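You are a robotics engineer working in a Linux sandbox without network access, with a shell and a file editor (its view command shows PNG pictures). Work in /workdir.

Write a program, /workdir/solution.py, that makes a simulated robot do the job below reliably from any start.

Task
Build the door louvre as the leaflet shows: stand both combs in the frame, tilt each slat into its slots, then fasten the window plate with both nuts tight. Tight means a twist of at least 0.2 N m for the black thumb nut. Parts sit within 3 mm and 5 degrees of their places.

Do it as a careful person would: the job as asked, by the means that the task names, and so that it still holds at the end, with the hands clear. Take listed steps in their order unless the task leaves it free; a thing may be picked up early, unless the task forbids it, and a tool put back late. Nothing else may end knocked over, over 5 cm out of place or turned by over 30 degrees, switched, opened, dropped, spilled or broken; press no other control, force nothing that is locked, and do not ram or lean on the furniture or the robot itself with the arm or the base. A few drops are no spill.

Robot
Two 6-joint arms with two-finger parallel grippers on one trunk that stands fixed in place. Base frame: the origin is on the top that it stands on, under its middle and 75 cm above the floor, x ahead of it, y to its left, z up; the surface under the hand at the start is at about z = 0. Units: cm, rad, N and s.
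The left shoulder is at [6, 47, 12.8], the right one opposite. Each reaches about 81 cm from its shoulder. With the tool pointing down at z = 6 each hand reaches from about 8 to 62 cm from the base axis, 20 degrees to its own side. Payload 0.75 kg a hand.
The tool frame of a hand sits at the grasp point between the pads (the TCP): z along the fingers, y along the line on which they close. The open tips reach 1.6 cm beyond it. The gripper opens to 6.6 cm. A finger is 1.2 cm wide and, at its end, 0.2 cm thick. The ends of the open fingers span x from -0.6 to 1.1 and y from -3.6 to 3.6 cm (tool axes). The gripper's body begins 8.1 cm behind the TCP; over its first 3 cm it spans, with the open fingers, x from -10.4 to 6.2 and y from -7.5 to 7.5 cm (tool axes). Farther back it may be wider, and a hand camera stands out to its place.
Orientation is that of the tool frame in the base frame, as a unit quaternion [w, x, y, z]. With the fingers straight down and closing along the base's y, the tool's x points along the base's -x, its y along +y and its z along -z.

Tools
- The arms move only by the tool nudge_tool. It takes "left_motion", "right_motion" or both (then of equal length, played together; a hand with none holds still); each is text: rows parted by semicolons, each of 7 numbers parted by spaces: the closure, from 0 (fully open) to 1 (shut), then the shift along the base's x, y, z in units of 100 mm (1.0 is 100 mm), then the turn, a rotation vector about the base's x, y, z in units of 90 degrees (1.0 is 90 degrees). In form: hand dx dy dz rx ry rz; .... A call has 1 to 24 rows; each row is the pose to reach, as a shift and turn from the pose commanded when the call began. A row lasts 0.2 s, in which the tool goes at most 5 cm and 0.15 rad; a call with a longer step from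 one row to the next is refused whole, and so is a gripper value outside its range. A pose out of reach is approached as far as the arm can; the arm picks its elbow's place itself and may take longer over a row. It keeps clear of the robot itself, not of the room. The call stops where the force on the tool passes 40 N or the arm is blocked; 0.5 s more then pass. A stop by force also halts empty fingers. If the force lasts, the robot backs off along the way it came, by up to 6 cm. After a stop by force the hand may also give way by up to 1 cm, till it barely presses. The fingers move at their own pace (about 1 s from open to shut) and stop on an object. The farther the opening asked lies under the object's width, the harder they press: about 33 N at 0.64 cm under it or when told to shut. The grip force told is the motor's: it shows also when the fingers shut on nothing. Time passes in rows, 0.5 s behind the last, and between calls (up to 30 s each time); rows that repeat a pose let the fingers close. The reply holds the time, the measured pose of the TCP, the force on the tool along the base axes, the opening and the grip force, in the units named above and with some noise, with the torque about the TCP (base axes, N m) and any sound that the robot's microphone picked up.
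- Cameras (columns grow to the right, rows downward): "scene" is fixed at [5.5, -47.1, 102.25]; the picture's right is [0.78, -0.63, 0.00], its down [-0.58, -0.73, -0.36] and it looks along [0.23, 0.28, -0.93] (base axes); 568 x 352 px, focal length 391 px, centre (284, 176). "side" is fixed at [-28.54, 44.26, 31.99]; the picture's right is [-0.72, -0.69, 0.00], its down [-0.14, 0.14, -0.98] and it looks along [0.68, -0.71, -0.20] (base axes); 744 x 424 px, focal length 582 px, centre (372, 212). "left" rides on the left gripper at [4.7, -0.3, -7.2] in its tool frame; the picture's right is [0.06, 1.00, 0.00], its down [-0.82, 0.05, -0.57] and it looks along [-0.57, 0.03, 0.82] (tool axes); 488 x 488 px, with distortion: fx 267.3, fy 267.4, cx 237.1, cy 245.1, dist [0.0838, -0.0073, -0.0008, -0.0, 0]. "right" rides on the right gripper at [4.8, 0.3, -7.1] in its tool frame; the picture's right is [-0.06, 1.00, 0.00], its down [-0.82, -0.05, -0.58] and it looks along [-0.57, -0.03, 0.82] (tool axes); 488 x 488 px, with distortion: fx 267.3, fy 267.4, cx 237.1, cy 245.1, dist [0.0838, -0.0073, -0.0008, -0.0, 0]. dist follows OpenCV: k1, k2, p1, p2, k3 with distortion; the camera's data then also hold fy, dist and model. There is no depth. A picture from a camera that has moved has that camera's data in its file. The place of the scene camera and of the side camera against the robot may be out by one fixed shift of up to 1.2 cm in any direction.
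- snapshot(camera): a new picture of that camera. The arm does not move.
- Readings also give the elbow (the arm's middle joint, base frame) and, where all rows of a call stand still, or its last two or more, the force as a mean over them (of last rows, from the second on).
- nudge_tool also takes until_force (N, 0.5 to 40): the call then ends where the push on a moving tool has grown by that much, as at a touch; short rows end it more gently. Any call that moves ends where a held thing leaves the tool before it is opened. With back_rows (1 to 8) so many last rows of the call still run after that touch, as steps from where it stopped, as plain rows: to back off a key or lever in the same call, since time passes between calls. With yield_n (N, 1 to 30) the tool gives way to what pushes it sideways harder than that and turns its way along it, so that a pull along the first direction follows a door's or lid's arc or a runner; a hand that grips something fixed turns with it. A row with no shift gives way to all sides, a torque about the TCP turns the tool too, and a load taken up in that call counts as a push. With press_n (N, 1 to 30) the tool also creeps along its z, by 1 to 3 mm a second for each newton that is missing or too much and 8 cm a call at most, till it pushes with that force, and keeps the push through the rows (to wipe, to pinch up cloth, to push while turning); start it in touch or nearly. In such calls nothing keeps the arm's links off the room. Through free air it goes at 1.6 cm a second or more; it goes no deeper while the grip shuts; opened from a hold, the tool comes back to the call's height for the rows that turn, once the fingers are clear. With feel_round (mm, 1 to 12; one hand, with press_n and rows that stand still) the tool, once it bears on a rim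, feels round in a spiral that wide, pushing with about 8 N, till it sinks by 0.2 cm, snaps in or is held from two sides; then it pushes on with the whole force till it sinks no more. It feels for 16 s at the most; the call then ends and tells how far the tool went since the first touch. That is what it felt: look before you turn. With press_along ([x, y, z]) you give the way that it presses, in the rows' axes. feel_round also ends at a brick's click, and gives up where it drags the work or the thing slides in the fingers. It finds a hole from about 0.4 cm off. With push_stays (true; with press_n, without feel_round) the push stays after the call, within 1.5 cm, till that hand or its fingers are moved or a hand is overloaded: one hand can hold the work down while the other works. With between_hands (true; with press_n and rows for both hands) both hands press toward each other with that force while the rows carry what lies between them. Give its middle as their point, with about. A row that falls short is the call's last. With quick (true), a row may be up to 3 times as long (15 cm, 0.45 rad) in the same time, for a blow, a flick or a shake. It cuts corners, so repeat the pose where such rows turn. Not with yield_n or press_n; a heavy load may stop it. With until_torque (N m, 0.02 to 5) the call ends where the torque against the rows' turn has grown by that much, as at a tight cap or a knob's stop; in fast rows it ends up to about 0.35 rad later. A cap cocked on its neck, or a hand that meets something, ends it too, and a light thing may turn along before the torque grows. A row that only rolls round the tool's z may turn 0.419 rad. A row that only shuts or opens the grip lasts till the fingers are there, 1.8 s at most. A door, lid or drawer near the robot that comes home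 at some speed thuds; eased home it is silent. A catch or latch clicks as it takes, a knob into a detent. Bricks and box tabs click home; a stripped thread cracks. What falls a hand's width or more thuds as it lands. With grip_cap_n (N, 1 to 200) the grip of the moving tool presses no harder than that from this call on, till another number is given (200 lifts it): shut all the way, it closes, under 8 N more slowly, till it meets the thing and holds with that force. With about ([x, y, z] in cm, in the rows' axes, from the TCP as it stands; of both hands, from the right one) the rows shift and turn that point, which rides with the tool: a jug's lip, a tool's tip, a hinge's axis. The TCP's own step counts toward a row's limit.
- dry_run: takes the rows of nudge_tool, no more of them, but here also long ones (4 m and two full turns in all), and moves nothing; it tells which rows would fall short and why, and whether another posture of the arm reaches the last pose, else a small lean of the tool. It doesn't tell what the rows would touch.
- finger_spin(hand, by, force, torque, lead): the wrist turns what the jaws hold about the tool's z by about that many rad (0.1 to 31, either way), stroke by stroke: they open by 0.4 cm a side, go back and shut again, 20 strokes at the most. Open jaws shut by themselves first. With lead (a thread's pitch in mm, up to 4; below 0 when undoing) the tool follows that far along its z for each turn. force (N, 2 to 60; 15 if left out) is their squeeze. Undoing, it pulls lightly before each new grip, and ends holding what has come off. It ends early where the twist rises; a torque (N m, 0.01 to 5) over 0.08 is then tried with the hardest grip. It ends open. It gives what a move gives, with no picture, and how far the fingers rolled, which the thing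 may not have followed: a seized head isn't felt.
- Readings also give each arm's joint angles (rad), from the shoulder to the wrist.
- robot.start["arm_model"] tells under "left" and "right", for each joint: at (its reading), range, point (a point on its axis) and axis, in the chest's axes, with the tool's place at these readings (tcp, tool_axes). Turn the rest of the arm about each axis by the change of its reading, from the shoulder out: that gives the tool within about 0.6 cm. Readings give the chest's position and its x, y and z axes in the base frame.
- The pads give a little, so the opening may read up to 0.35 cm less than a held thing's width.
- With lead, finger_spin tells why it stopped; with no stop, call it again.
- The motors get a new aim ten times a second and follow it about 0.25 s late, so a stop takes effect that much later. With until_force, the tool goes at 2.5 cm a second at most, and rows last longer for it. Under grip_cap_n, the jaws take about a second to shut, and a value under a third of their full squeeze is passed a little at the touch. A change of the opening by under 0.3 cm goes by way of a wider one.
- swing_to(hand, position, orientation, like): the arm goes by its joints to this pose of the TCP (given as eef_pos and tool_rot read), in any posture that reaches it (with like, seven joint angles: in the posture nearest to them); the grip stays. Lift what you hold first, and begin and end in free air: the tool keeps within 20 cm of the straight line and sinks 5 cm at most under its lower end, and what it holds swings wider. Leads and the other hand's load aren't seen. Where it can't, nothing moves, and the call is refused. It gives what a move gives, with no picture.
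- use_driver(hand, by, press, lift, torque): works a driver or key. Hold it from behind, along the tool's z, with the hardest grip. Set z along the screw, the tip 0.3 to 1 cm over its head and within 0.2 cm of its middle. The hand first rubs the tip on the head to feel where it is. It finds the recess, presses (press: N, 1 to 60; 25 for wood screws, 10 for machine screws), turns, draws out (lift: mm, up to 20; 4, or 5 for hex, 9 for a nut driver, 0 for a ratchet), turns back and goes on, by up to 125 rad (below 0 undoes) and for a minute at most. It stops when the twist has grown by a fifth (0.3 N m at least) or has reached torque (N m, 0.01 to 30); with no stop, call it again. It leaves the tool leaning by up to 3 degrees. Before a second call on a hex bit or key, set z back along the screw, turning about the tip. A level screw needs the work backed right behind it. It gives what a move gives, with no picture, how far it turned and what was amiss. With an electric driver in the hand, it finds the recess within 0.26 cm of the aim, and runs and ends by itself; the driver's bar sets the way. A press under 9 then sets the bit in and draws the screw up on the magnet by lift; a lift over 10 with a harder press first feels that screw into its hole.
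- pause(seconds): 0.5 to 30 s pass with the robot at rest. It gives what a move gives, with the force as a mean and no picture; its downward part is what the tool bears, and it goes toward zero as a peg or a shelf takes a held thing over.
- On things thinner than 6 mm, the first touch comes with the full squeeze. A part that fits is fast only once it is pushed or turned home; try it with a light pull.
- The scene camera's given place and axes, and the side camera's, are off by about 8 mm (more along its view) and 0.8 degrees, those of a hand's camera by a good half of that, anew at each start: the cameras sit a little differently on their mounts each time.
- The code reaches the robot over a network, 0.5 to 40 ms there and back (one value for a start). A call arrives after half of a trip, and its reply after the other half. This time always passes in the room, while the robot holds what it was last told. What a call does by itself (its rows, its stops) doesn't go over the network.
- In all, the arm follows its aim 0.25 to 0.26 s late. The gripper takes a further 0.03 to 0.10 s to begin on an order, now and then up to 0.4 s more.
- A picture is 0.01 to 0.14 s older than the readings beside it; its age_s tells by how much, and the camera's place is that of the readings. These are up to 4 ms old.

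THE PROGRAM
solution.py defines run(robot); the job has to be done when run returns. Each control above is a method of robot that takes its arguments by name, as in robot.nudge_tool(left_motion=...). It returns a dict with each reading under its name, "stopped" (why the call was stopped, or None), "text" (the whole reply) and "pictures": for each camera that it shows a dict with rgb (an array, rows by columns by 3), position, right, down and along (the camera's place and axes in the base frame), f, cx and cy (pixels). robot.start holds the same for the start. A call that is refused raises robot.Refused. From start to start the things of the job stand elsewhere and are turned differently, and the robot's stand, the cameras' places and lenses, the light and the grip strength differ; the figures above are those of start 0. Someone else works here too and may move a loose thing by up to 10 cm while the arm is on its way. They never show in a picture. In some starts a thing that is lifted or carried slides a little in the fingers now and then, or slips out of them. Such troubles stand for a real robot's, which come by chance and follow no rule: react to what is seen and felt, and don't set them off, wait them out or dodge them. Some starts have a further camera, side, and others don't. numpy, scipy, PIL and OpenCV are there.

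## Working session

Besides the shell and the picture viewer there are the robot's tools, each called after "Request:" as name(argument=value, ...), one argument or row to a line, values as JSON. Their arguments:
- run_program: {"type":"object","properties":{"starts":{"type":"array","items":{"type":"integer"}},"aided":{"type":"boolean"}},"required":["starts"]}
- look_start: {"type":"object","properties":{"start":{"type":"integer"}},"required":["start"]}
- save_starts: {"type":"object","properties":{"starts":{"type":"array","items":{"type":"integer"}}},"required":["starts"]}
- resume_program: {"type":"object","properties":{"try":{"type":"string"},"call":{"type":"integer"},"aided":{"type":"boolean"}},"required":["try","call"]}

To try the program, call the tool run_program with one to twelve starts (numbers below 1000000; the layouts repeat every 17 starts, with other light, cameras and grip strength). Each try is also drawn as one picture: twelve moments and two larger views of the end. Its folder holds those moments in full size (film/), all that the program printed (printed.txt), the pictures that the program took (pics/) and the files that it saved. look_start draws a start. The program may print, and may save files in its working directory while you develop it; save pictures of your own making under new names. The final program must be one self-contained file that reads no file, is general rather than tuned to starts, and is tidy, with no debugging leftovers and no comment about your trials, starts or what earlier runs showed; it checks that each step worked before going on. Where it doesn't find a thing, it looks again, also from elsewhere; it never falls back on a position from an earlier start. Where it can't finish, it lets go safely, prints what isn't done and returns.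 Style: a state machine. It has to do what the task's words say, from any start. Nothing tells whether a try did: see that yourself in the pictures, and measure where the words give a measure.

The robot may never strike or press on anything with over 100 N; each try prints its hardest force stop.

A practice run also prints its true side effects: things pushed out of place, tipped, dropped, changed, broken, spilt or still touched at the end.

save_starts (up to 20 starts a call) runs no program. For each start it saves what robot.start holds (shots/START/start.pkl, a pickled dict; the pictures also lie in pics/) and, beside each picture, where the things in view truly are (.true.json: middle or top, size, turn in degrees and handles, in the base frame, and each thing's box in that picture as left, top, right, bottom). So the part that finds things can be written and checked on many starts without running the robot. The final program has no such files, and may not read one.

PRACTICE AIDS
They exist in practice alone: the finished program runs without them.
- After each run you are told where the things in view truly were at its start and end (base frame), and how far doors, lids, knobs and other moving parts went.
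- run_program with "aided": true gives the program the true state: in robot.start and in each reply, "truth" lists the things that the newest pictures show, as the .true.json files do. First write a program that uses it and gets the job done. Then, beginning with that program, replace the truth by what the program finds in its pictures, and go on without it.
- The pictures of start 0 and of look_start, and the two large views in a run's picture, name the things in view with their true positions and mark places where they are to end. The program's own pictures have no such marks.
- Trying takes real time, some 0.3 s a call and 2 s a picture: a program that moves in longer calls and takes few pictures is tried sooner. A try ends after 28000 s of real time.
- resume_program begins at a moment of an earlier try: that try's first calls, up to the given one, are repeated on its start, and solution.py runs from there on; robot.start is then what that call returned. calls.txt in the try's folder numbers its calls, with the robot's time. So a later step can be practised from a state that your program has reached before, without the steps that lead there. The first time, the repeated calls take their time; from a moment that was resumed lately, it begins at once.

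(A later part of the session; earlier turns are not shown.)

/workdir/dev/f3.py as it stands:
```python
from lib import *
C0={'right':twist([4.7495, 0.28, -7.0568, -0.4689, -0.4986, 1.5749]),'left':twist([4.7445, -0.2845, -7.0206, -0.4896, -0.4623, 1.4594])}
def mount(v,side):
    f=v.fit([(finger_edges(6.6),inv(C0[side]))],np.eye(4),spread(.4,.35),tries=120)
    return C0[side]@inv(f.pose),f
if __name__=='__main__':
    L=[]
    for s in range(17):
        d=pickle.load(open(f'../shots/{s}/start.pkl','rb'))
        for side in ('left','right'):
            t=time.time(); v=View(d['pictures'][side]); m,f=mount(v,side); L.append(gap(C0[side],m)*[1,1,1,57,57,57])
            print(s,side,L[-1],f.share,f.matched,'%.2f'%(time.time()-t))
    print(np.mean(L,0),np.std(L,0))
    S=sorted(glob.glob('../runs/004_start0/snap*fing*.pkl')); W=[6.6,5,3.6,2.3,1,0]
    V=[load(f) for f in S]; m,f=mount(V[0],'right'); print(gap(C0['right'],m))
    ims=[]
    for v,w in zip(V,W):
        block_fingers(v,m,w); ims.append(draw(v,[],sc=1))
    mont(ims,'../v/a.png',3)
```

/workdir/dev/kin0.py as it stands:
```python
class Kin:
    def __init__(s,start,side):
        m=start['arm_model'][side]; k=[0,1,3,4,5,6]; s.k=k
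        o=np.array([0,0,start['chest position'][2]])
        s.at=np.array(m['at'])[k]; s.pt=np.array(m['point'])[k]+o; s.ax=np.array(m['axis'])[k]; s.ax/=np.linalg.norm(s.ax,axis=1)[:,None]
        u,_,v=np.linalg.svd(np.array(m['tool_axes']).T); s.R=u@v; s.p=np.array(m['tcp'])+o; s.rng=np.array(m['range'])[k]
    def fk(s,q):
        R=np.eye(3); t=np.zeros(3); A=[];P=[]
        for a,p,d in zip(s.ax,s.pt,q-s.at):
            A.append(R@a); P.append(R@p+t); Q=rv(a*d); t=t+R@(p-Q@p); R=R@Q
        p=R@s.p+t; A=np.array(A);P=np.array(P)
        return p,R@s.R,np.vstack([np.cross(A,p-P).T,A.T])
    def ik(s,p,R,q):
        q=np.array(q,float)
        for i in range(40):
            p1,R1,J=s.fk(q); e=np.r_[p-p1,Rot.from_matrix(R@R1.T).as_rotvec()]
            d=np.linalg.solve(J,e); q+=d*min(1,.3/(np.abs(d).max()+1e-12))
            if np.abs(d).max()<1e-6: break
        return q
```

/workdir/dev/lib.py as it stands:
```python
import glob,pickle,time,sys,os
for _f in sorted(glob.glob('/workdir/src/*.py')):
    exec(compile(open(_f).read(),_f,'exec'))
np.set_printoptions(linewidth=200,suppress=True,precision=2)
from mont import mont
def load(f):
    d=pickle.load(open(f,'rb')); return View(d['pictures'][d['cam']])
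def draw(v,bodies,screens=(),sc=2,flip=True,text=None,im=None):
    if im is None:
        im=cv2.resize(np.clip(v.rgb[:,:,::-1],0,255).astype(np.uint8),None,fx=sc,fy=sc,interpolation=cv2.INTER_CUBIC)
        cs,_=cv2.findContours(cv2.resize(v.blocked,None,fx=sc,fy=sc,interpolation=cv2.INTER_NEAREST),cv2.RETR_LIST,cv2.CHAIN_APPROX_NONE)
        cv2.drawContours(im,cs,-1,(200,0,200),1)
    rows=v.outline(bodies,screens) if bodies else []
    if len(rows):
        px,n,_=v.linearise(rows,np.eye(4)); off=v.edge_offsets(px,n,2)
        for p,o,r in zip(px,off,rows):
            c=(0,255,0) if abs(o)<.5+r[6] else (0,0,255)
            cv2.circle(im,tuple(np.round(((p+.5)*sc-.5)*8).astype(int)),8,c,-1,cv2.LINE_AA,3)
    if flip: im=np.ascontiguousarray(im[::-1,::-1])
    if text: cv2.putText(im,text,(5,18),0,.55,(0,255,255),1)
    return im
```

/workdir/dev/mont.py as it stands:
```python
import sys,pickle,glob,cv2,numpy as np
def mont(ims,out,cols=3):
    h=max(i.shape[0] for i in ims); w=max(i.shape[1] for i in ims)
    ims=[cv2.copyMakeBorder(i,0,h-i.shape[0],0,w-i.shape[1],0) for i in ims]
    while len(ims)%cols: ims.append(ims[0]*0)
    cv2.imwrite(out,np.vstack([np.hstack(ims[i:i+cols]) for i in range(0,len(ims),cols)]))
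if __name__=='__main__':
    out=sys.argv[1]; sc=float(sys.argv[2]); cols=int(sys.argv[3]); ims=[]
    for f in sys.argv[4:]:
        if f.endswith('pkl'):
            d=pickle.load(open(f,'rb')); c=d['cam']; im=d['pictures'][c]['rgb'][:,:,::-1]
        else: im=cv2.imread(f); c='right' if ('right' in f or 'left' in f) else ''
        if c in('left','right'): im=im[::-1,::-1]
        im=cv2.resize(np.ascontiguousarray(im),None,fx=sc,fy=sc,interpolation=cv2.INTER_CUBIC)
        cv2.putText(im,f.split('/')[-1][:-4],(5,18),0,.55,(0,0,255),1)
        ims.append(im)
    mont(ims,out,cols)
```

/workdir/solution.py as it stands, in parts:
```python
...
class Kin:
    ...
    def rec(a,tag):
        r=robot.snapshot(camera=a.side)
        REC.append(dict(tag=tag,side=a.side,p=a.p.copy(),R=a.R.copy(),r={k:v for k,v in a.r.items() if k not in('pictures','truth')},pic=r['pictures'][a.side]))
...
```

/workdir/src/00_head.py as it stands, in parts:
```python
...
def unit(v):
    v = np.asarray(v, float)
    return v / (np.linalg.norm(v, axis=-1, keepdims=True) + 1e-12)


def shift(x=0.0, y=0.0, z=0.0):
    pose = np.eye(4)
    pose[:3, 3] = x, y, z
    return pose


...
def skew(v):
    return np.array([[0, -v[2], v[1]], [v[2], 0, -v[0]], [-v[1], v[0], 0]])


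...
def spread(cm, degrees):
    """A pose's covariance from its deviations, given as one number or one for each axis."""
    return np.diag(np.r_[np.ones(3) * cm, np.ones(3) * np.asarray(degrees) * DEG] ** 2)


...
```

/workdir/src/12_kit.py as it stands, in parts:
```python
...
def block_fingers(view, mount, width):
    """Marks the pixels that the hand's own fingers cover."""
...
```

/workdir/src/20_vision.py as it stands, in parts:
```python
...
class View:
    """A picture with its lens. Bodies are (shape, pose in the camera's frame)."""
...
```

View /workdir/start0/pics/000_scene.png

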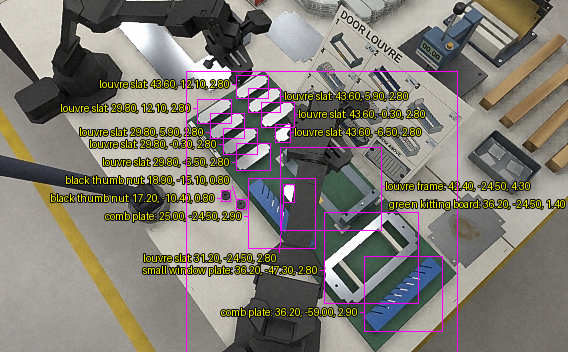

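```bash
cd /workdir/dev; cat > c1.py <<'EOF'
from lib import *
from f3 import mount,C0
def kit():
    return [(FRAME,FRAME_REST),(BOARD,np.eye(4)),(PLATE,PLATE_REST)]+[(COMB,r) for r in COMB_RESTS]+[(SLAT,r) for r in SLAT_RESTS]
def qpose(p,q):
    T=np.eye(4); T[:3,:3]=Rotation.from_quat([q[1],q[2],q[3],q[0]]).as_matrix(); T[:3,3]=p; return T
K=shift(36.2,-24.5,0)
for st in (8,14):
    REC,start=pickle.load(open(f'../runs/005_start{st}/rec.pkl','rb'))
    M={s:mount(View(start['pictures'][s]),s)[0] for s in ('left','right')}
    out=[];ims=[]
    for r in REC:
        s=r['side']; v=View(r['pic']); block_fingers(v,M[s],6.6)
        cam=v.told
        B=[(sh,inv(cam)@K@rr) for sh,rr in kit()]
        t=time.time()
        f=v.fit(B,np.eye(4),spread(.6,2.5),tries=200)
        cam=cam@inv(f.pose)
        T=qpose(r['r'][s+'_eef_pos'],r['r'][s+'_tool_rot'])
        Tt=v.told@inv(C0[s]); Ttrue=cam@inv(M[s])
        sd=np.sqrt(np.diag(f.cov))
        print(st,s,r['tag'],'%.2f %4d'%(f.share,f.matched.sum()),'true-told',gap(Tt,Ttrue)*[1,1,1,57.3,57.3,57.3],'told-read',gap(T,Tt)*[1,1,1,57.3,57.3,57.3],'sd',sd[:3].max().round(3),(sd[3:].max()*57).round(2))
        out.append(dict(side=s,tag=r['tag'],q=np.array(r['r'][s+'_joint angles']),told=v.told,cam=cam,cov=f.cov,share=f.share,n=f.matched.sum(),T=T,cmd=(r['p'],r['R']),F=r['r'][s+'_force'],tq=r['r'][s+'_ft_torque']))
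    pickle.dump((out,M,{k:v for k,v in start.items() if k!='pictures'}),open(f'/tmp/c1_{st}.pkl','wb'))
EOF
python3 c1.py
```

```text
8 right pose 0.98  669 true-told [-0.18  0.17  0.3   1.45 -0.24 -5.34] told-read [-0.02  0.06  0.02 -0.04  0.05  0.02] sd 0.029 0.07
8 right pose 0.98  887 true-told [ 0.07 -0.09  0.46  1.06  2.25 -5.13] told-read [-0.05 -0.01 -0.    0.04 -0.07 -0.01] sd 0.024 0.06
8 right pose 0.96  879 true-told [-0.27  0.18 -0.08  1.63 -2.97 -4.02] told-read [-0.04  0.1   0.01 -0.03  0.08 -0.01] sd 0.02 0.05
8 right pose 0.96 1373 true-told [-0.03  0.25  0.24  1.05 -0.14 -5.23] told-read [-0.01  0.05  0.    0.06  0.11  0.02] sd 0.019 0.04
8 right pose 0.99  548 true-told [ 0.    0.13  0.18  0.82 -0.97 -5.6 ] told-read [-0.05  0.04  0.04 -0.03  0.09  0.03] sd 0.024 0.06
8 right pose 0.98  441 true-told [-0.01 -0.01  0.22  0.45 -1.21 -5.71] told-read [-0.04  0.02 -0.01 -0.01  0.09  0.06] sd 0.033 0.11
8 right pose 0.69  682 true-told [-0.16 -0.09  0.07  2.74 -0.27 -4.44] told-read [-0.06  0.04  0.02  0.01  0.01 -0.02] sd 0.037 0.08
8 right pose 0.95  890 true-told [-0.13  0.2   0.4   1.28  1.34 -5.43] told-read [-0.07 -0.02  0.02 -0.02  0.1  -0.07] sd 0.015 0.04
8 right pose 0.95  469 true-told [-0.24  0.16  0.25  2.26  0.22 -5.12] told-read [-0.04  0.02  0.04  0.08 -0.02  0.  ] sd 0.023 0.08
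8 right pose 0.98 1347 true-told [-0.03  0.11  0.24  1.55 -0.02 -5.4 ] told-read [-0.05  0.04  0.05 -0.02  0.08  0.1 ] sd 0.019 0.05
8 right pose 0.94 1408 true-told [-0.17  0.24  0.27  1.51  0.2  -5.48] told-read [-0.03  0.    0.02 -0.03  0.07  0.02] sd 0.012 0.03
8 right pose 0.89  828 true-told [-0.28  0.3   0.25  1.3   0.29 -5.47] told-read [-0.05  0.05  0.03 -0.05  0.08 -0.05] sd 0.036 0.06
8 right pose 0.96 1354 true-told [-0.2   0.21  0.31  0.22  0.06 -5.05] told-read [ 0.    0.03  0.03 -0.03  0.07 -0.  ] sd 0.03 0.06
8 right pose 0.99  394 true-told [-0.16  0.16  0.28  1.49 -0.31 -5.41] told-read [-0.02  0.03 -0.02 -0.08  0.1  -0.02] sd 0.042 0.11
8 right wig 0.99  362 true-told [-0.13  0.13  0.28  1.39 -0.48 -5.35] told-read [-0.03  0.04  0.01  0.03  0.06 -0.04] sd 0.045 0.13
8 right wig 1.00  340 true-told [-0.12  0.17  0.26  1.36 -0.38 -5.42] told-read [-0.07  0.03 -0.02  0.    0.05 -0.03] sd 0.055 0.13
8 right wig 0.99  365 true-told [-0.16  0.17  0.25  1.38 -0.41 -5.36] told-read [-0.05  0.05  0.02  0.13  0.1  -0.07] sd 0.048 0.12
8 right wig 0.99  339 true-told [-0.11  0.2   0.25  1.42 -0.37 -5.48] told-read [-0.07  0.01  0.    0.02  0.03  0.03] sd 0.045 0.13
8 right wig 0.99  368 true-told [-0.16  0.11  0.23  1.39 -0.35 -5.34] told-read [-0.06  0.07  0.03  0.01  0.02 -0.08] sd 0.053 0.12
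8 right wig 0.99  377 true-told [-0.15  0.16  0.26  1.41 -0.42 -5.38] told-read [-0.06  0.06  0.01  0.    0.1  -0.  ] sd 0.046 0.12
8 right wig 0.98  925 true-told [-0.19  0.14 -0.    1.5  -2.68 -4.  ] told-read [-0.08  0.07  0.01 -0.03  0.07 -0.06] sd 0.027 0.06
8 right wig 0.97  927 true-told [-0.27  0.2  -0.05  1.34 -2.64 -4.1 ] told-read [-0.02  0.07  0.01 -0.    0.05 -0.01] sd 0.025 0.06
8 right wig 0.98  922 true-told [-0.23  0.15  0.    1.45 -2.66 -4.03] told-read [-0.09  0.12 -0.02  0.03  0.15  0.03] sd 0.027 0.06
8 right wig 0.98  894 true-told [-0.24  0.2  -0.01  1.43 -2.67 -4.08] told-read [-0.03  0.07 -0.02 -0.02  0.   -0.05] sd 0.026 0.06
8 right wig 0.97  936 true-told [-0.23  0.16 -0.02  1.42 -2.65 -4.01] told-read [-0.08  0.08  0.01  0.08  0.09 -0.02] sd 0.026 0.06
8 right wig 0.98  923 true-told [-0.18  0.14 -0.01  1.44 -2.7  -3.96] told-read [-0.08  0.09 -0.01 -0.02  0.13 -0.03] sd 0.026 0.06
8 left pose 0.95  592 true-told [-0.39 -0.44  0.17 -1.23 -1.33  1.58] told-read [-0.01  0.    0.03  0.05  0.09 -0.04] sd 0.029 0.09
8 left pose 0.94  297 true-told [-0.34 -0.45  0.21 -1.32 -1.38  1.35] told-read [-0.03  0.01  0.04  0.07  0.1  -0.08] sd 0.05 0.19
8 left pose 0.93  411 true-told [-0.51 -0.49  0.18 -1.85 -1.09  0.88] told-read [-0.06 -0.01  0.02  0.02 -0.06  0.04] sd 0.033 0.12
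8 left pose 0.95  742 true-told [-0.43 -0.47  0.11 -1.37 -1.24  1.54] told-read [-0.02 -0.03  0.02 -0.03  0.09  0.04] sd 0.017 0.05
8 left pose 0.89 1806 true-told [-0.26 -0.25  0.29 -1.57 -0.42  2.03] told-read [ 0.01  0.04  0.01 -0.01 -0.04 -0.02] sd 0.023 0.04
8 left pose 0.87 1532 true-told [-0.21 -0.11  0.32 -1.34 -0.19  2.1 ] told-read [ 0.01  0.04 -0.02  0.01 -0.05  0.05] sd 0.017 0.03
8 left pose 0.89 1344 true-told [-0.36 -0.35  0.31 -1.52 -0.64  1.98] told-read [-0.02  0.07 -0.03  0.03  0.03 -0.02] sd 0.018 0.05
8 left pose 0.88  882 true-told [-0.46 -0.52  0.1  -1.6  -1.13  1.55] told-read [-0.02  0.01  0.03  0.14 -0.01 -0.03] sd 0.019 0.05
8 left pose 0.99  765 true-told [-0.43 -0.46  0.14 -1.27 -1.31  1.51] told-read [-0.01 -0.02  0.   -0.   -0.02 -0.03] sd 0.022 0.06
8 left wig 0.98  763 true-told [-0.37 -0.48  0.12 -1.32 -1.33  1.57] told-read [-0.03 -0.02  0.05  0.09  0.13 -0.01] sd 0.023 0.06
8 left wig 0.99  770 true-told [-0.41 -0.48  0.13 -1.26 -1.27  1.59] told-read [-0.01  0.    0.02  0.03 -0.06 -0.11] sd 0.02 0.06
8 left wig 0.99  754 true-told [-0.35 -0.47  0.14 -1.27 -1.33  1.55] told-read [-0.04  0.02  0.03  0.01 -0.03 -0.05] sd 0.022 0.06
8 left wig 0.99  750 true-told [-0.39 -0.48  0.14 -1.3  -1.29  1.62] told-read [-0.01 -0.03  0.02  0.08  0.04  0.02] sd 0.02 0.06
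8 left wig 0.99  776 true-told [-0.4  -0.45  0.13 -1.23 -1.29  1.51] told-read [-0.   -0.    0.01  0.09  0.09 -0.04] sd 0.021 0.06
8 left wig 0.99  766 true-told [-0.38 -0.48  0.12 -1.27 -1.32  1.51] told-read [-0.03 -0.01  0.05  0.01  0.15  0.07] sd 0.022 0.06
14 right pose 0.97  597 true-told [ 0.25 -0.52  0.02 -3.88 -1.15 -1.67] told-read [-0.03  0.05 -0.02  0.    0.07  0.04] sd 0.032 0.08
14 right pose 0.97  920 true-told [-0.41 -0.24 -0.54 -3.42  1.49 -0.35] told-read [-0.01  0.02 -0.02  0.01  0.02 -0.03] sd 0.024 0.07
14 right pose 0.95  747 true-told [ 0.54 -0.09  0.79 -3.79 -3.55 -0.86] told-read [-0.03  0.12  0.01 -0.06 -0.04 -0.02] sd 0.025 0.06
14 right pose 0.93 1262 true-told [ 0.35 -0.33  0.01 -4.45 -0.67 -1.79] told-read [ 0.03  0.06  0.05 -0.01  0.03  0.06] sd 0.022 0.05
14 right pose 0.97  520 true-told [-0.1  -0.23  0.14 -2.95  1.1  -1.15] told-read [-0.03  0.06  0.04 -0.03 -0.09  0.04] sd 0.029 0.08
14 right pose 0.99  461 true-told [-0.26  0.13  0.16 -2.07  1.7  -1.02] told-read [-0.03  0.04  0.02  0.    0.07  0.14] sd 0.034 0.12
14 right pose 0.93  817 true-told [ 0.43 -0.58 -0.   -3.38 -1.54 -1.39] told-read [-0.02  0.05 -0.02 -0.02  0.02  0.08] sd 0.023 0.06
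14 right pose 0.91  747 true-told [ 0.33 -0.65 -0.57 -3.7  -1.65 -1.15] told-read [-0.01  0.03  0.01  0.06  0.06  0.08] sd 0.015 0.05
14 right pose 0.90  426 true-told [ 0.35 -0.43 -0.15 -3.3  -2.16 -2.02] told-read [ 0.02  0.06  0.04 -0.03  0.06  0.07] sd 0.025 0.09
14 right pose 0.96 1428 true-told [ 0.35 -0.53 -0.04 -3.61 -0.67 -1.91] told-read [-0.01  0.03  0.03 -0.13  0.01  0.03] sd 0.019 0.05
14 right pose 0.95 1441 true-told [ 0.57 -0.75 -0.1  -3.48 -1.66 -1.03] told-read [-0.03  0.01  0.04  0.    0.05  0.  ] sd 0.012 0.03
14 right pose 0.90  831 true-told [ 0.86 -0.76 -0.4  -3.41 -3.07 -0.91] told-read [-0.02  0.09  0.02 -0.06 -0.01  0.03] sd 0.034 0.06
14 right pose 0.97 1309 true-told [ 0.44 -0.4  -0.3  -4.78 -2.17 -2.21] told-read [ 0.01  0.08  0.03 -0.03  0.05 -0.02] sd 0.032 0.06
14 right pose 0.98  385 true-told [ 0.19 -0.5   0.03 -3.85 -0.94 -1.62] told-read [-0.03  0.06  0.02 -0.01  0.04  0.04] sd 0.048 0.12
14 right wig 0.98  370 true-told [ 0.19 -0.52  0.03 -3.83 -0.99 -1.54] told-read [ 0.    0.09  0.02 -0.04  0.05 -0.04] sd 0.048 0.11
14 right wig 0.99  342 true-told [ 0.18 -0.49  0.03 -3.92 -1.   -1.52] told-read [0.   0.06 0.02 0.02 0.04 0.01] sd 0.052 0.13
14 right wig 0.98  370 true-told [ 0.21 -0.51  0.03 -3.83 -1.08 -1.48] told-read [-0.01  0.05  0.01  0.02  0.   -0.  ] sd 0.05 0.11
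14 right wig 0.98  328 true-told [ 0.19 -0.47  0.   -3.84 -0.96 -1.5 ] told-read [-0.01  0.05  0.03 -0.07  0.08  0.05] sd 0.052 0.13
14 right wig 0.97  376 true-told [ 0.2  -0.53  0.03 -3.88 -0.95 -1.52] told-read [-0.02  0.06  0.01  0.01 -0.05  0.04] sd 0.053 0.12
14 right wig 0.98  374 true-told [ 0.2  -0.5   0.01 -3.83 -1.06 -1.49] told-read [-0.02  0.07  0.04 -0.02 -0.01  0.07] sd 0.049 0.11
14 right wig 0.98  829 true-told [ 0.5  -0.13  0.7  -3.92 -3.54 -1.35] told-read [-0.03  0.13 -0.03 -0.01 -0.   -0.06] sd 0.032 0.07
14 right wig 0.97  856 true-told [ 0.39 -0.02  0.65 -3.97 -3.59 -1.39] told-read [ 0.01  0.08 -0.   -0.08 -0.08  0.05] sd 0.03 0.06
14 right wig 0.97  835 true-told [ 0.47 -0.09  0.68 -3.91 -3.51 -1.39] told-read [-0.04  0.11  0.02  0.07 -0.07  0.02] sd 0.032 0.07
14 right wig 0.91  790 true-told [ 0.46 -0.11  0.65 -3.87 -3.62 -1.37] told-read [-0.02  0.12 -0.   -0.08  0.07 -0.04] sd 0.032 0.07
14 right wig 0.98  878 true-told [ 0.45 -0.08  0.7  -3.96 -3.61 -1.42] told-read [-0.01  0.11 -0.02 -0.   -0.05 -0.06] sd 0.031 0.06
14 right wig 0.97  835 true-told [ 0.48 -0.1   0.7  -3.91 -3.6  -1.42] told-read [-0.01  0.13 -0.01  0.08  0.05  0.01] sd 0.032 0.07
14 left pose 0.96  554 true-told [-0.24 -0.06  0.13 -0.32 -0.53  6.73] told-read [ 0.02  0.    0.02 -0.07  0.03  0.  ] sd 0.041 0.12
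14 left pose 0.93  290 true-told [-0.21 -0.04  0.09 -1.44 -0.59  6.51] told-read [-0.04 -0.02  0.05  0.05 -0.03  0.02] sd 0.058 0.22
14 left pose 0.94  394 true-told [-0.25 -0.03 -0.   -2.94 -0.52  5.84] told-read [-0.04 -0.05  0.03  0.02 -0.06  0.07] sd 0.04 0.15
14 left pose 0.94  714 true-told [-0.12 -0.07  0.04 -0.33 -0.66  6.59] told-read [-0.04 -0.    0.01  0.01  0.08  0.07] sd 0.021 0.06
14 left pose 0.66 1348 true-told [ 0.21 -0.12 -0.27 -0.74  3.15  5.53] told-read [-0.01  0.06  0.01 -0.04 -0.12  0.01] sd 0.051 0.08
14 left pose 0.65 1140 true-told [0.02 0.06 0.18 0.62 4.24 5.52] told-read [ 0.01  0.06 -0.02 -0.15 -0.06  0.03] sd 0.025 0.05
14 left pose 0.90 1326 true-told [-0.12  0.03  0.03 -0.61  2.74  6.08] told-read [-0.02  0.08 -0.   -0.   -0.05  0.  ] sd 0.019 0.04
14 left pose 0.92  867 true-told [-0.16 -0.06 -0.02 -0.6  -0.44  6.72] told-read [-0.03  0.04  0.04  0.05  0.01  0.03] sd 0.023 0.05
14 left pose 0.94  668 true-told [-0.21 -0.07  0.07 -0.42 -0.5   6.69] told-read [ 0.   -0.01  0.02  0.04  0.   -0.03] sd 0.028 0.08
14 left wig 0.93  655 true-told [-0.19 -0.05  0.05 -0.51 -0.6   6.68] told-read [-0.03 -0.    0.06  0.04 -0.01 -0.01] sd 0.029 0.08
14 left wig 0.93  655 true-told [-0.18 -0.09  0.08 -0.38 -0.55  6.79] told-read [-0.03 -0.01  0.01 -0.03 -0.08 -0.09] sd 0.026 0.08
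14 left wig 0.93  655 true-told [-0.2  -0.06  0.09 -0.43 -0.61  6.68] told-read [-0.01 -0.01  0.   -0.04 -0.02  0.05] sd 0.03 0.09
14 left wig 0.93  643 true-told [-0.21 -0.11  0.07 -0.45 -0.59  6.8 ] told-read [-0.    0.01  0.03  0.03 -0.03  0.02] sd 0.027 0.08
14 left wig 0.95  672 true-told [-0.23 -0.04  0.08 -0.39 -0.6   6.67] told-read [ 0.03 -0.02  0.01  0.06 -0.01  0.05] sd 0.028 0.08
14 left wig 0.94  662 true-told [-0.18 -0.04  0.05 -0.46 -0.57  6.7 ] told-read [-0.01 -0.02  0.01 -0.07 -0.08  0.04] sd 0.029 0.08
```

```bash
cd /workdir/dev; cat > c2.py <<'EOF'
from lib import *
from f3 import C0
Rot=Rotation
def rv(v): return Rot.from_rotvec(v).as_matrix()
exec(open('kin0.py').read())
def full(K,q):
    R=np.eye(3); t=np.zeros(3); A=[];P=[]
    for a,p,d in zip(K.ax,K.pt,q-K.at):
        A.append(R@a); P.append(R@p+t); Q=rv(a*d); t=t+R@(p-Q@p); R=R@Q
    return np.array(A),np.array(P),R@K.p+t,R@K.R
def feats(K,q,cam,use):
    A,P,p,R=full(K,q); c=cam[:3,3]
    J=np.vstack([np.cross(A,c-P).T,A.T])
    # gravity torque
    masses=[(0.8,(P[1]+P[2])/2,1),(0.7,(P[2]+P[4])/2,2),(0.9,(P[4]*.55+p*.45),5)]
    tau=np.array([sum(m*9.81*np.cross((x-P[j])/100,[0,0,-1])@A[j] for m,x,k in masses if k>=j) for j in range(6)])
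    cols=[];pr=[];names=[]
    def add(n,C,s):
        for i in range(C.shape[1]): cols.append(C[:,i]); pr.append(np.broadcast_to(s,C.shape[1])[i]); names.append(f'{n}{i}')
    add('off',J,.05)
    ad=np.zeros((6,6)); ad[:3,:3]=ad[3:,3:]=cam[:3,:3]
    add('mount',ad,[.15,.15,.15,.005,.005,.005])
    B=np.eye(6); B[:3,3:]=-skew(c-[36,-24.5,0]); add('kit',B[:,[0,1,5]],[.3,.3,.003])
    if 'flex' in use: add('flex',(J*tau)[:,1:5],.01)
    if 'gain' in use: add('gain',J*(q-K.at*0),.01)
    if 'sin' in use: add('sin',J*np.sin(q),.01); add('cos',J*np.cos(q),.01)
    if 'base' in use: add('base',B[:,[2,3,4]],[.3,.01,.01])
    if 'link' in use:
        L=np.zeros((6,3)); L[:3,0]=unit(P[2]-P[1]); L[:3,1]=unit(P[4]-P[2]); L[:3,2]=unit(p-P[4]); add('link',L,.2)
    if 'tilt' in use:
        for j in range(6):
            a=A[j]; 
            # axis tilt: local frame
            n=A[(j+1) if j not in (1,5) else 3 if j==1 else 4]
            u=unit(np.cross(a,n)); w=np.cross(a,u)
            add(f'tilt{j}',np.array([np.r_[np.cross(x,c-P[j]),x] for x in (u,w)]).T,.005)
    return np.array(cols).T,np.array(pr),names
for use in ([],['flex'],['flex','base'],['flex','base','link'],['flex','base','gain'],['flex','base','sin'],['flex','base','tilt'],['flex','base','link','gain','sin','tilt']):
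  print(use)
  for st in (8,14):
    out,M,start=pickle.load(open(f'/tmp/c1_{st}.pkl','rb'))
    for s in ('right','left'):
        K=Kin(start,s); H=[];Y=[];W=[];E=[]
        D=[o for o in out if o['side']==s and o['share']>.8]
        for o in D:
            T=o['told']@inv(C0[s]); q=K.ik(T[:3,3],T[:3,:3],o['q'][K.k])
            nom=T@M[s]
            F,pr,names=feats(K,q,nom,use)
            y=gap(nom,o['cam']); ad=np.zeros((6,6)); ad[:3,:3]=ad[3:,3:]=o['cam'][:3,:3]
            cov=ad@o['cov']@ad.T+spread(.02,.03)
            w=np.linalg.inv(np.linalg.cholesky(cov))*(.5 if o['tag']=='wig' else 1)
            H.append(F);Y.append(y);W.append(w)
            Tt=np.eye(6); Tt[:3,3:]=-skew(T[:3,3]-nom[:3,3]); E.append(Tt)
        def solve(idx):
            A=np.vstack([W[i]@H[i] for i in idx]+[np.diag(1/pr)]); b=np.concatenate([W[i]@Y[i] for i in idx]+[0*pr])
            return np.linalg.lstsq(A,b,rcond=None)[0]
        n=len(D); x=solve(range(n))
        res=np.array([E[i]@(Y[i]-H[i]@x) for i in range(n)])*[1,1,1,57,57,57]
        loo=np.array([E[i]@(Y[i]-H[i]@solve([j for j in range(n) if j!=i])) for i in range(n) if D[i]['tag']=='pose'])*[1,1,1,57,57,57]
        print('  ',st,s,'rms',np.sqrt((res**2).mean(0)).round(3),'loo',np.sqrt((loo**2).mean(0)).round(3))
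        if len(use) in(2,): print('      ',' '.join(f'{a}={b:.3f}' for a,b in zip(names,x)))
EOF
python3 c2.py
```

```text
[]
   8 right rms [0.03 0.03 0.02 0.08 0.06 0.06] loo [0.04 0.03 0.03 0.12 0.08 0.07]
   8 left rms [0.02 0.03 0.02 0.04 0.06 0.03] loo [0.02 0.04 0.03 0.05 0.09 0.03]
   14 right rms [0.07 0.06 0.13 0.21 0.24 0.07] loo [0.08 0.09 0.18 0.3  0.32 0.1 ]
   14 left rms [0.02 0.02 0.04 0.05 0.06 0.05] loo [0.05 0.02 0.05 0.07 0.12 0.05]
['flex']
   8 right rms [0.03 0.03 0.02 0.08 0.05 0.06] loo [0.04 0.03 0.03 0.11 0.07 0.07]
   8 left rms [0.02 0.02 0.02 0.04 0.05 0.03] loo [0.02 0.04 0.03 0.06 0.08 0.04]
   14 right rms [0.07 0.06 0.13 0.23 0.23 0.07] loo [0.09 0.09 0.19 0.34 0.3  0.12]
   14 left rms [0.02 0.02 0.03 0.05 0.06 0.05] loo [0.07 0.03 0.06 0.12 0.1  0.06]
['flex', 'base']
   8 right rms [0.03 0.03 0.02 0.07 0.05 0.06] loo [0.03 0.03 0.03 0.09 0.04 0.07]
       off0=-0.006 off1=-0.001 off2=-0.012 off3=0.019 off4=-0.009 off5=0.081 mount0=-0.000 mount1=-0.035 mount2=-0.117 mount3=-0.005 mount4=-0.000 mount5=0.001 kit0=-0.284 kit1=-0.042 kit2=-0.001 flex0=-0.000 flex1=0.002 flex2=0.004 flex3=0.002 base0=-0.020 base1=0.001 base2=0.002
   8 left rms [0.02 0.02 0.02 0.04 0.04 0.03] loo [0.03 0.04 0.02 0.07 0.07 0.04]
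       off0=0.001 off1=0.001 off2=-0.002 off3=-0.001 off4=-0.029 off5=0.026 mount0=-0.052 mount1=-0.066 mount2=-0.089 mount3=-0.006 mount4=0.001 mount5=0.001 kit0=-0.475 kit1=0.089 kit2=0.003 flex0=0.000 flex1=0.000 flex2=0.006 flex3=-0.004 base0=0.262 base1=-0.002 base2=-0.002
   14 right rms [0.04 0.03 0.04 0.07 0.06 0.04] loo [0.05 0.03 0.05 0.1  0.06 0.06]
       off0=0.013 off1=0.015 off2=0.010 off3=-0.051 off4=0.016 off5=0.057 mount0=-0.018 mount1=-0.057 mount2=-0.157 mount3=-0.008 mount4=0.000 mount5=0.001 kit0=0.931 kit1=0.254 kit2=0.001 flex0=-0.000 flex1=0.001 flex2=0.004 flex3=0.000 base0=0.747 base1=-0.003 base2=-0.020
   14 left rms [0.02 0.02 0.02 0.06 0.06 0.04] loo [0.06 0.02 0.05 0.07 0.1  0.04]
       off0=-0.005 off1=-0.005 off2=-0.003 off3=0.008 off4=-0.005 off5=0.108 mount0=-0.062 mount1=-0.035 mount2=-0.092 mount3=-0.010 mount4=-0.003 mount5=-0.003 kit0=-0.121 kit1=-0.079 kit2=0.001 flex0=0.000 flex1=0.003 flex2=0.005 flex3=-0.007 base0=0.053 base1=0.001 base2=-0.006
['flex', 'base', 'link']
   8 right rms [0.03 0.03 0.02 0.07 0.05 0.06] loo [0.03 0.03 0.03 0.09 0.04 0.07]
   8 left rms [0.02 0.02 0.02 0.04 0.05 0.03] loo [0.03 0.04 0.03 0.07 0.08 0.04]
   14 right rms [0.03 0.03 0.04 0.07 0.07 0.04] loo [0.04 0.03 0.05 0.1  0.06 0.06]
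   14 left rms [0.02 0.02 0.02 0.06 0.06 0.04] loo [0.06 0.02 0.05 0.08 0.11 0.04]
['flex', 'base', 'gain']
   8 right rms [0.03 0.02 0.02 0.06 0.05 0.05] loo [0.03 0.03 0.03 0.09 0.04 0.06]
   8 left rms [0.02 0.02 0.02 0.05 0.04 0.03] loo [0.03 0.04 0.03 0.1  0.07 0.04]
   14 right rms [0.03 0.03 0.04 0.07 0.06 0.04] loo [0.04 0.03 0.05 0.1  0.06 0.07]
   14 left rms [0.02 0.02 0.02 0.06 0.06 0.04] loo [0.06 0.02 0.06 0.07 0.11 0.07]
['flex', 'base', 'sin']
   8 right rms [0.03 0.02 0.02 0.06 0.05 0.05] loo [0.03 0.03 0.03 0.09 0.04 0.1 ]
   8 left rms [0.02 0.02 0.01 0.05 0.04 0.03] loo [0.03 0.04 0.02 0.1  0.08 0.05]
   14 right rms [0.03 0.03 0.04 0.07 0.06 0.04] loo [0.05 0.03 0.05 0.1  0.06 0.1 ]
   14 left rms [0.02 0.02 0.02 0.06 0.06 0.04] loo [0.06 0.02 0.06 0.07 0.11 0.08]
['flex', 'base', 'tilt']
   8 right rms [0.03 0.02 0.02 0.07 0.05 0.06] loo [0.04 0.03 0.03 0.1  0.05 0.07]
   8 left rms [0.02 0.02 0.01 0.05 0.05 0.03] loo [0.03 0.05 0.02 0.08 0.08 0.04]
   14 right rms [0.03 0.03 0.04 0.07 0.06 0.04] loo [0.05 0.04 0.05 0.1  0.05 0.06]
   14 left rms [0.02 0.02 0.02 0.05 0.04 0.04] loo [0.05 0.02 0.05 0.09 0.09 0.05]
['flex', 'base', 'link', 'gain', 'sin', 'tilt']
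   8 right rms [0.03 0.02 0.02 0.06 0.04 0.04] loo [0.04 0.03 0.03 0.1  0.05 0.05]
   8 left rms [0.02 0.02 0.01 0.05 0.04 0.03] loo [0.04 0.06 0.02 0.13 0.1  0.06]
   14 right rms [0.03 0.03 0.04 0.06 0.05 0.04] loo [0.05 0.03 0.06 0.1  0.07 0.16]
   14 left rms [0.02 0.02 0.02 0.05 0.03 0.04] loo [0.05 0.01 0.06 0.1  0.1  0.09]
```

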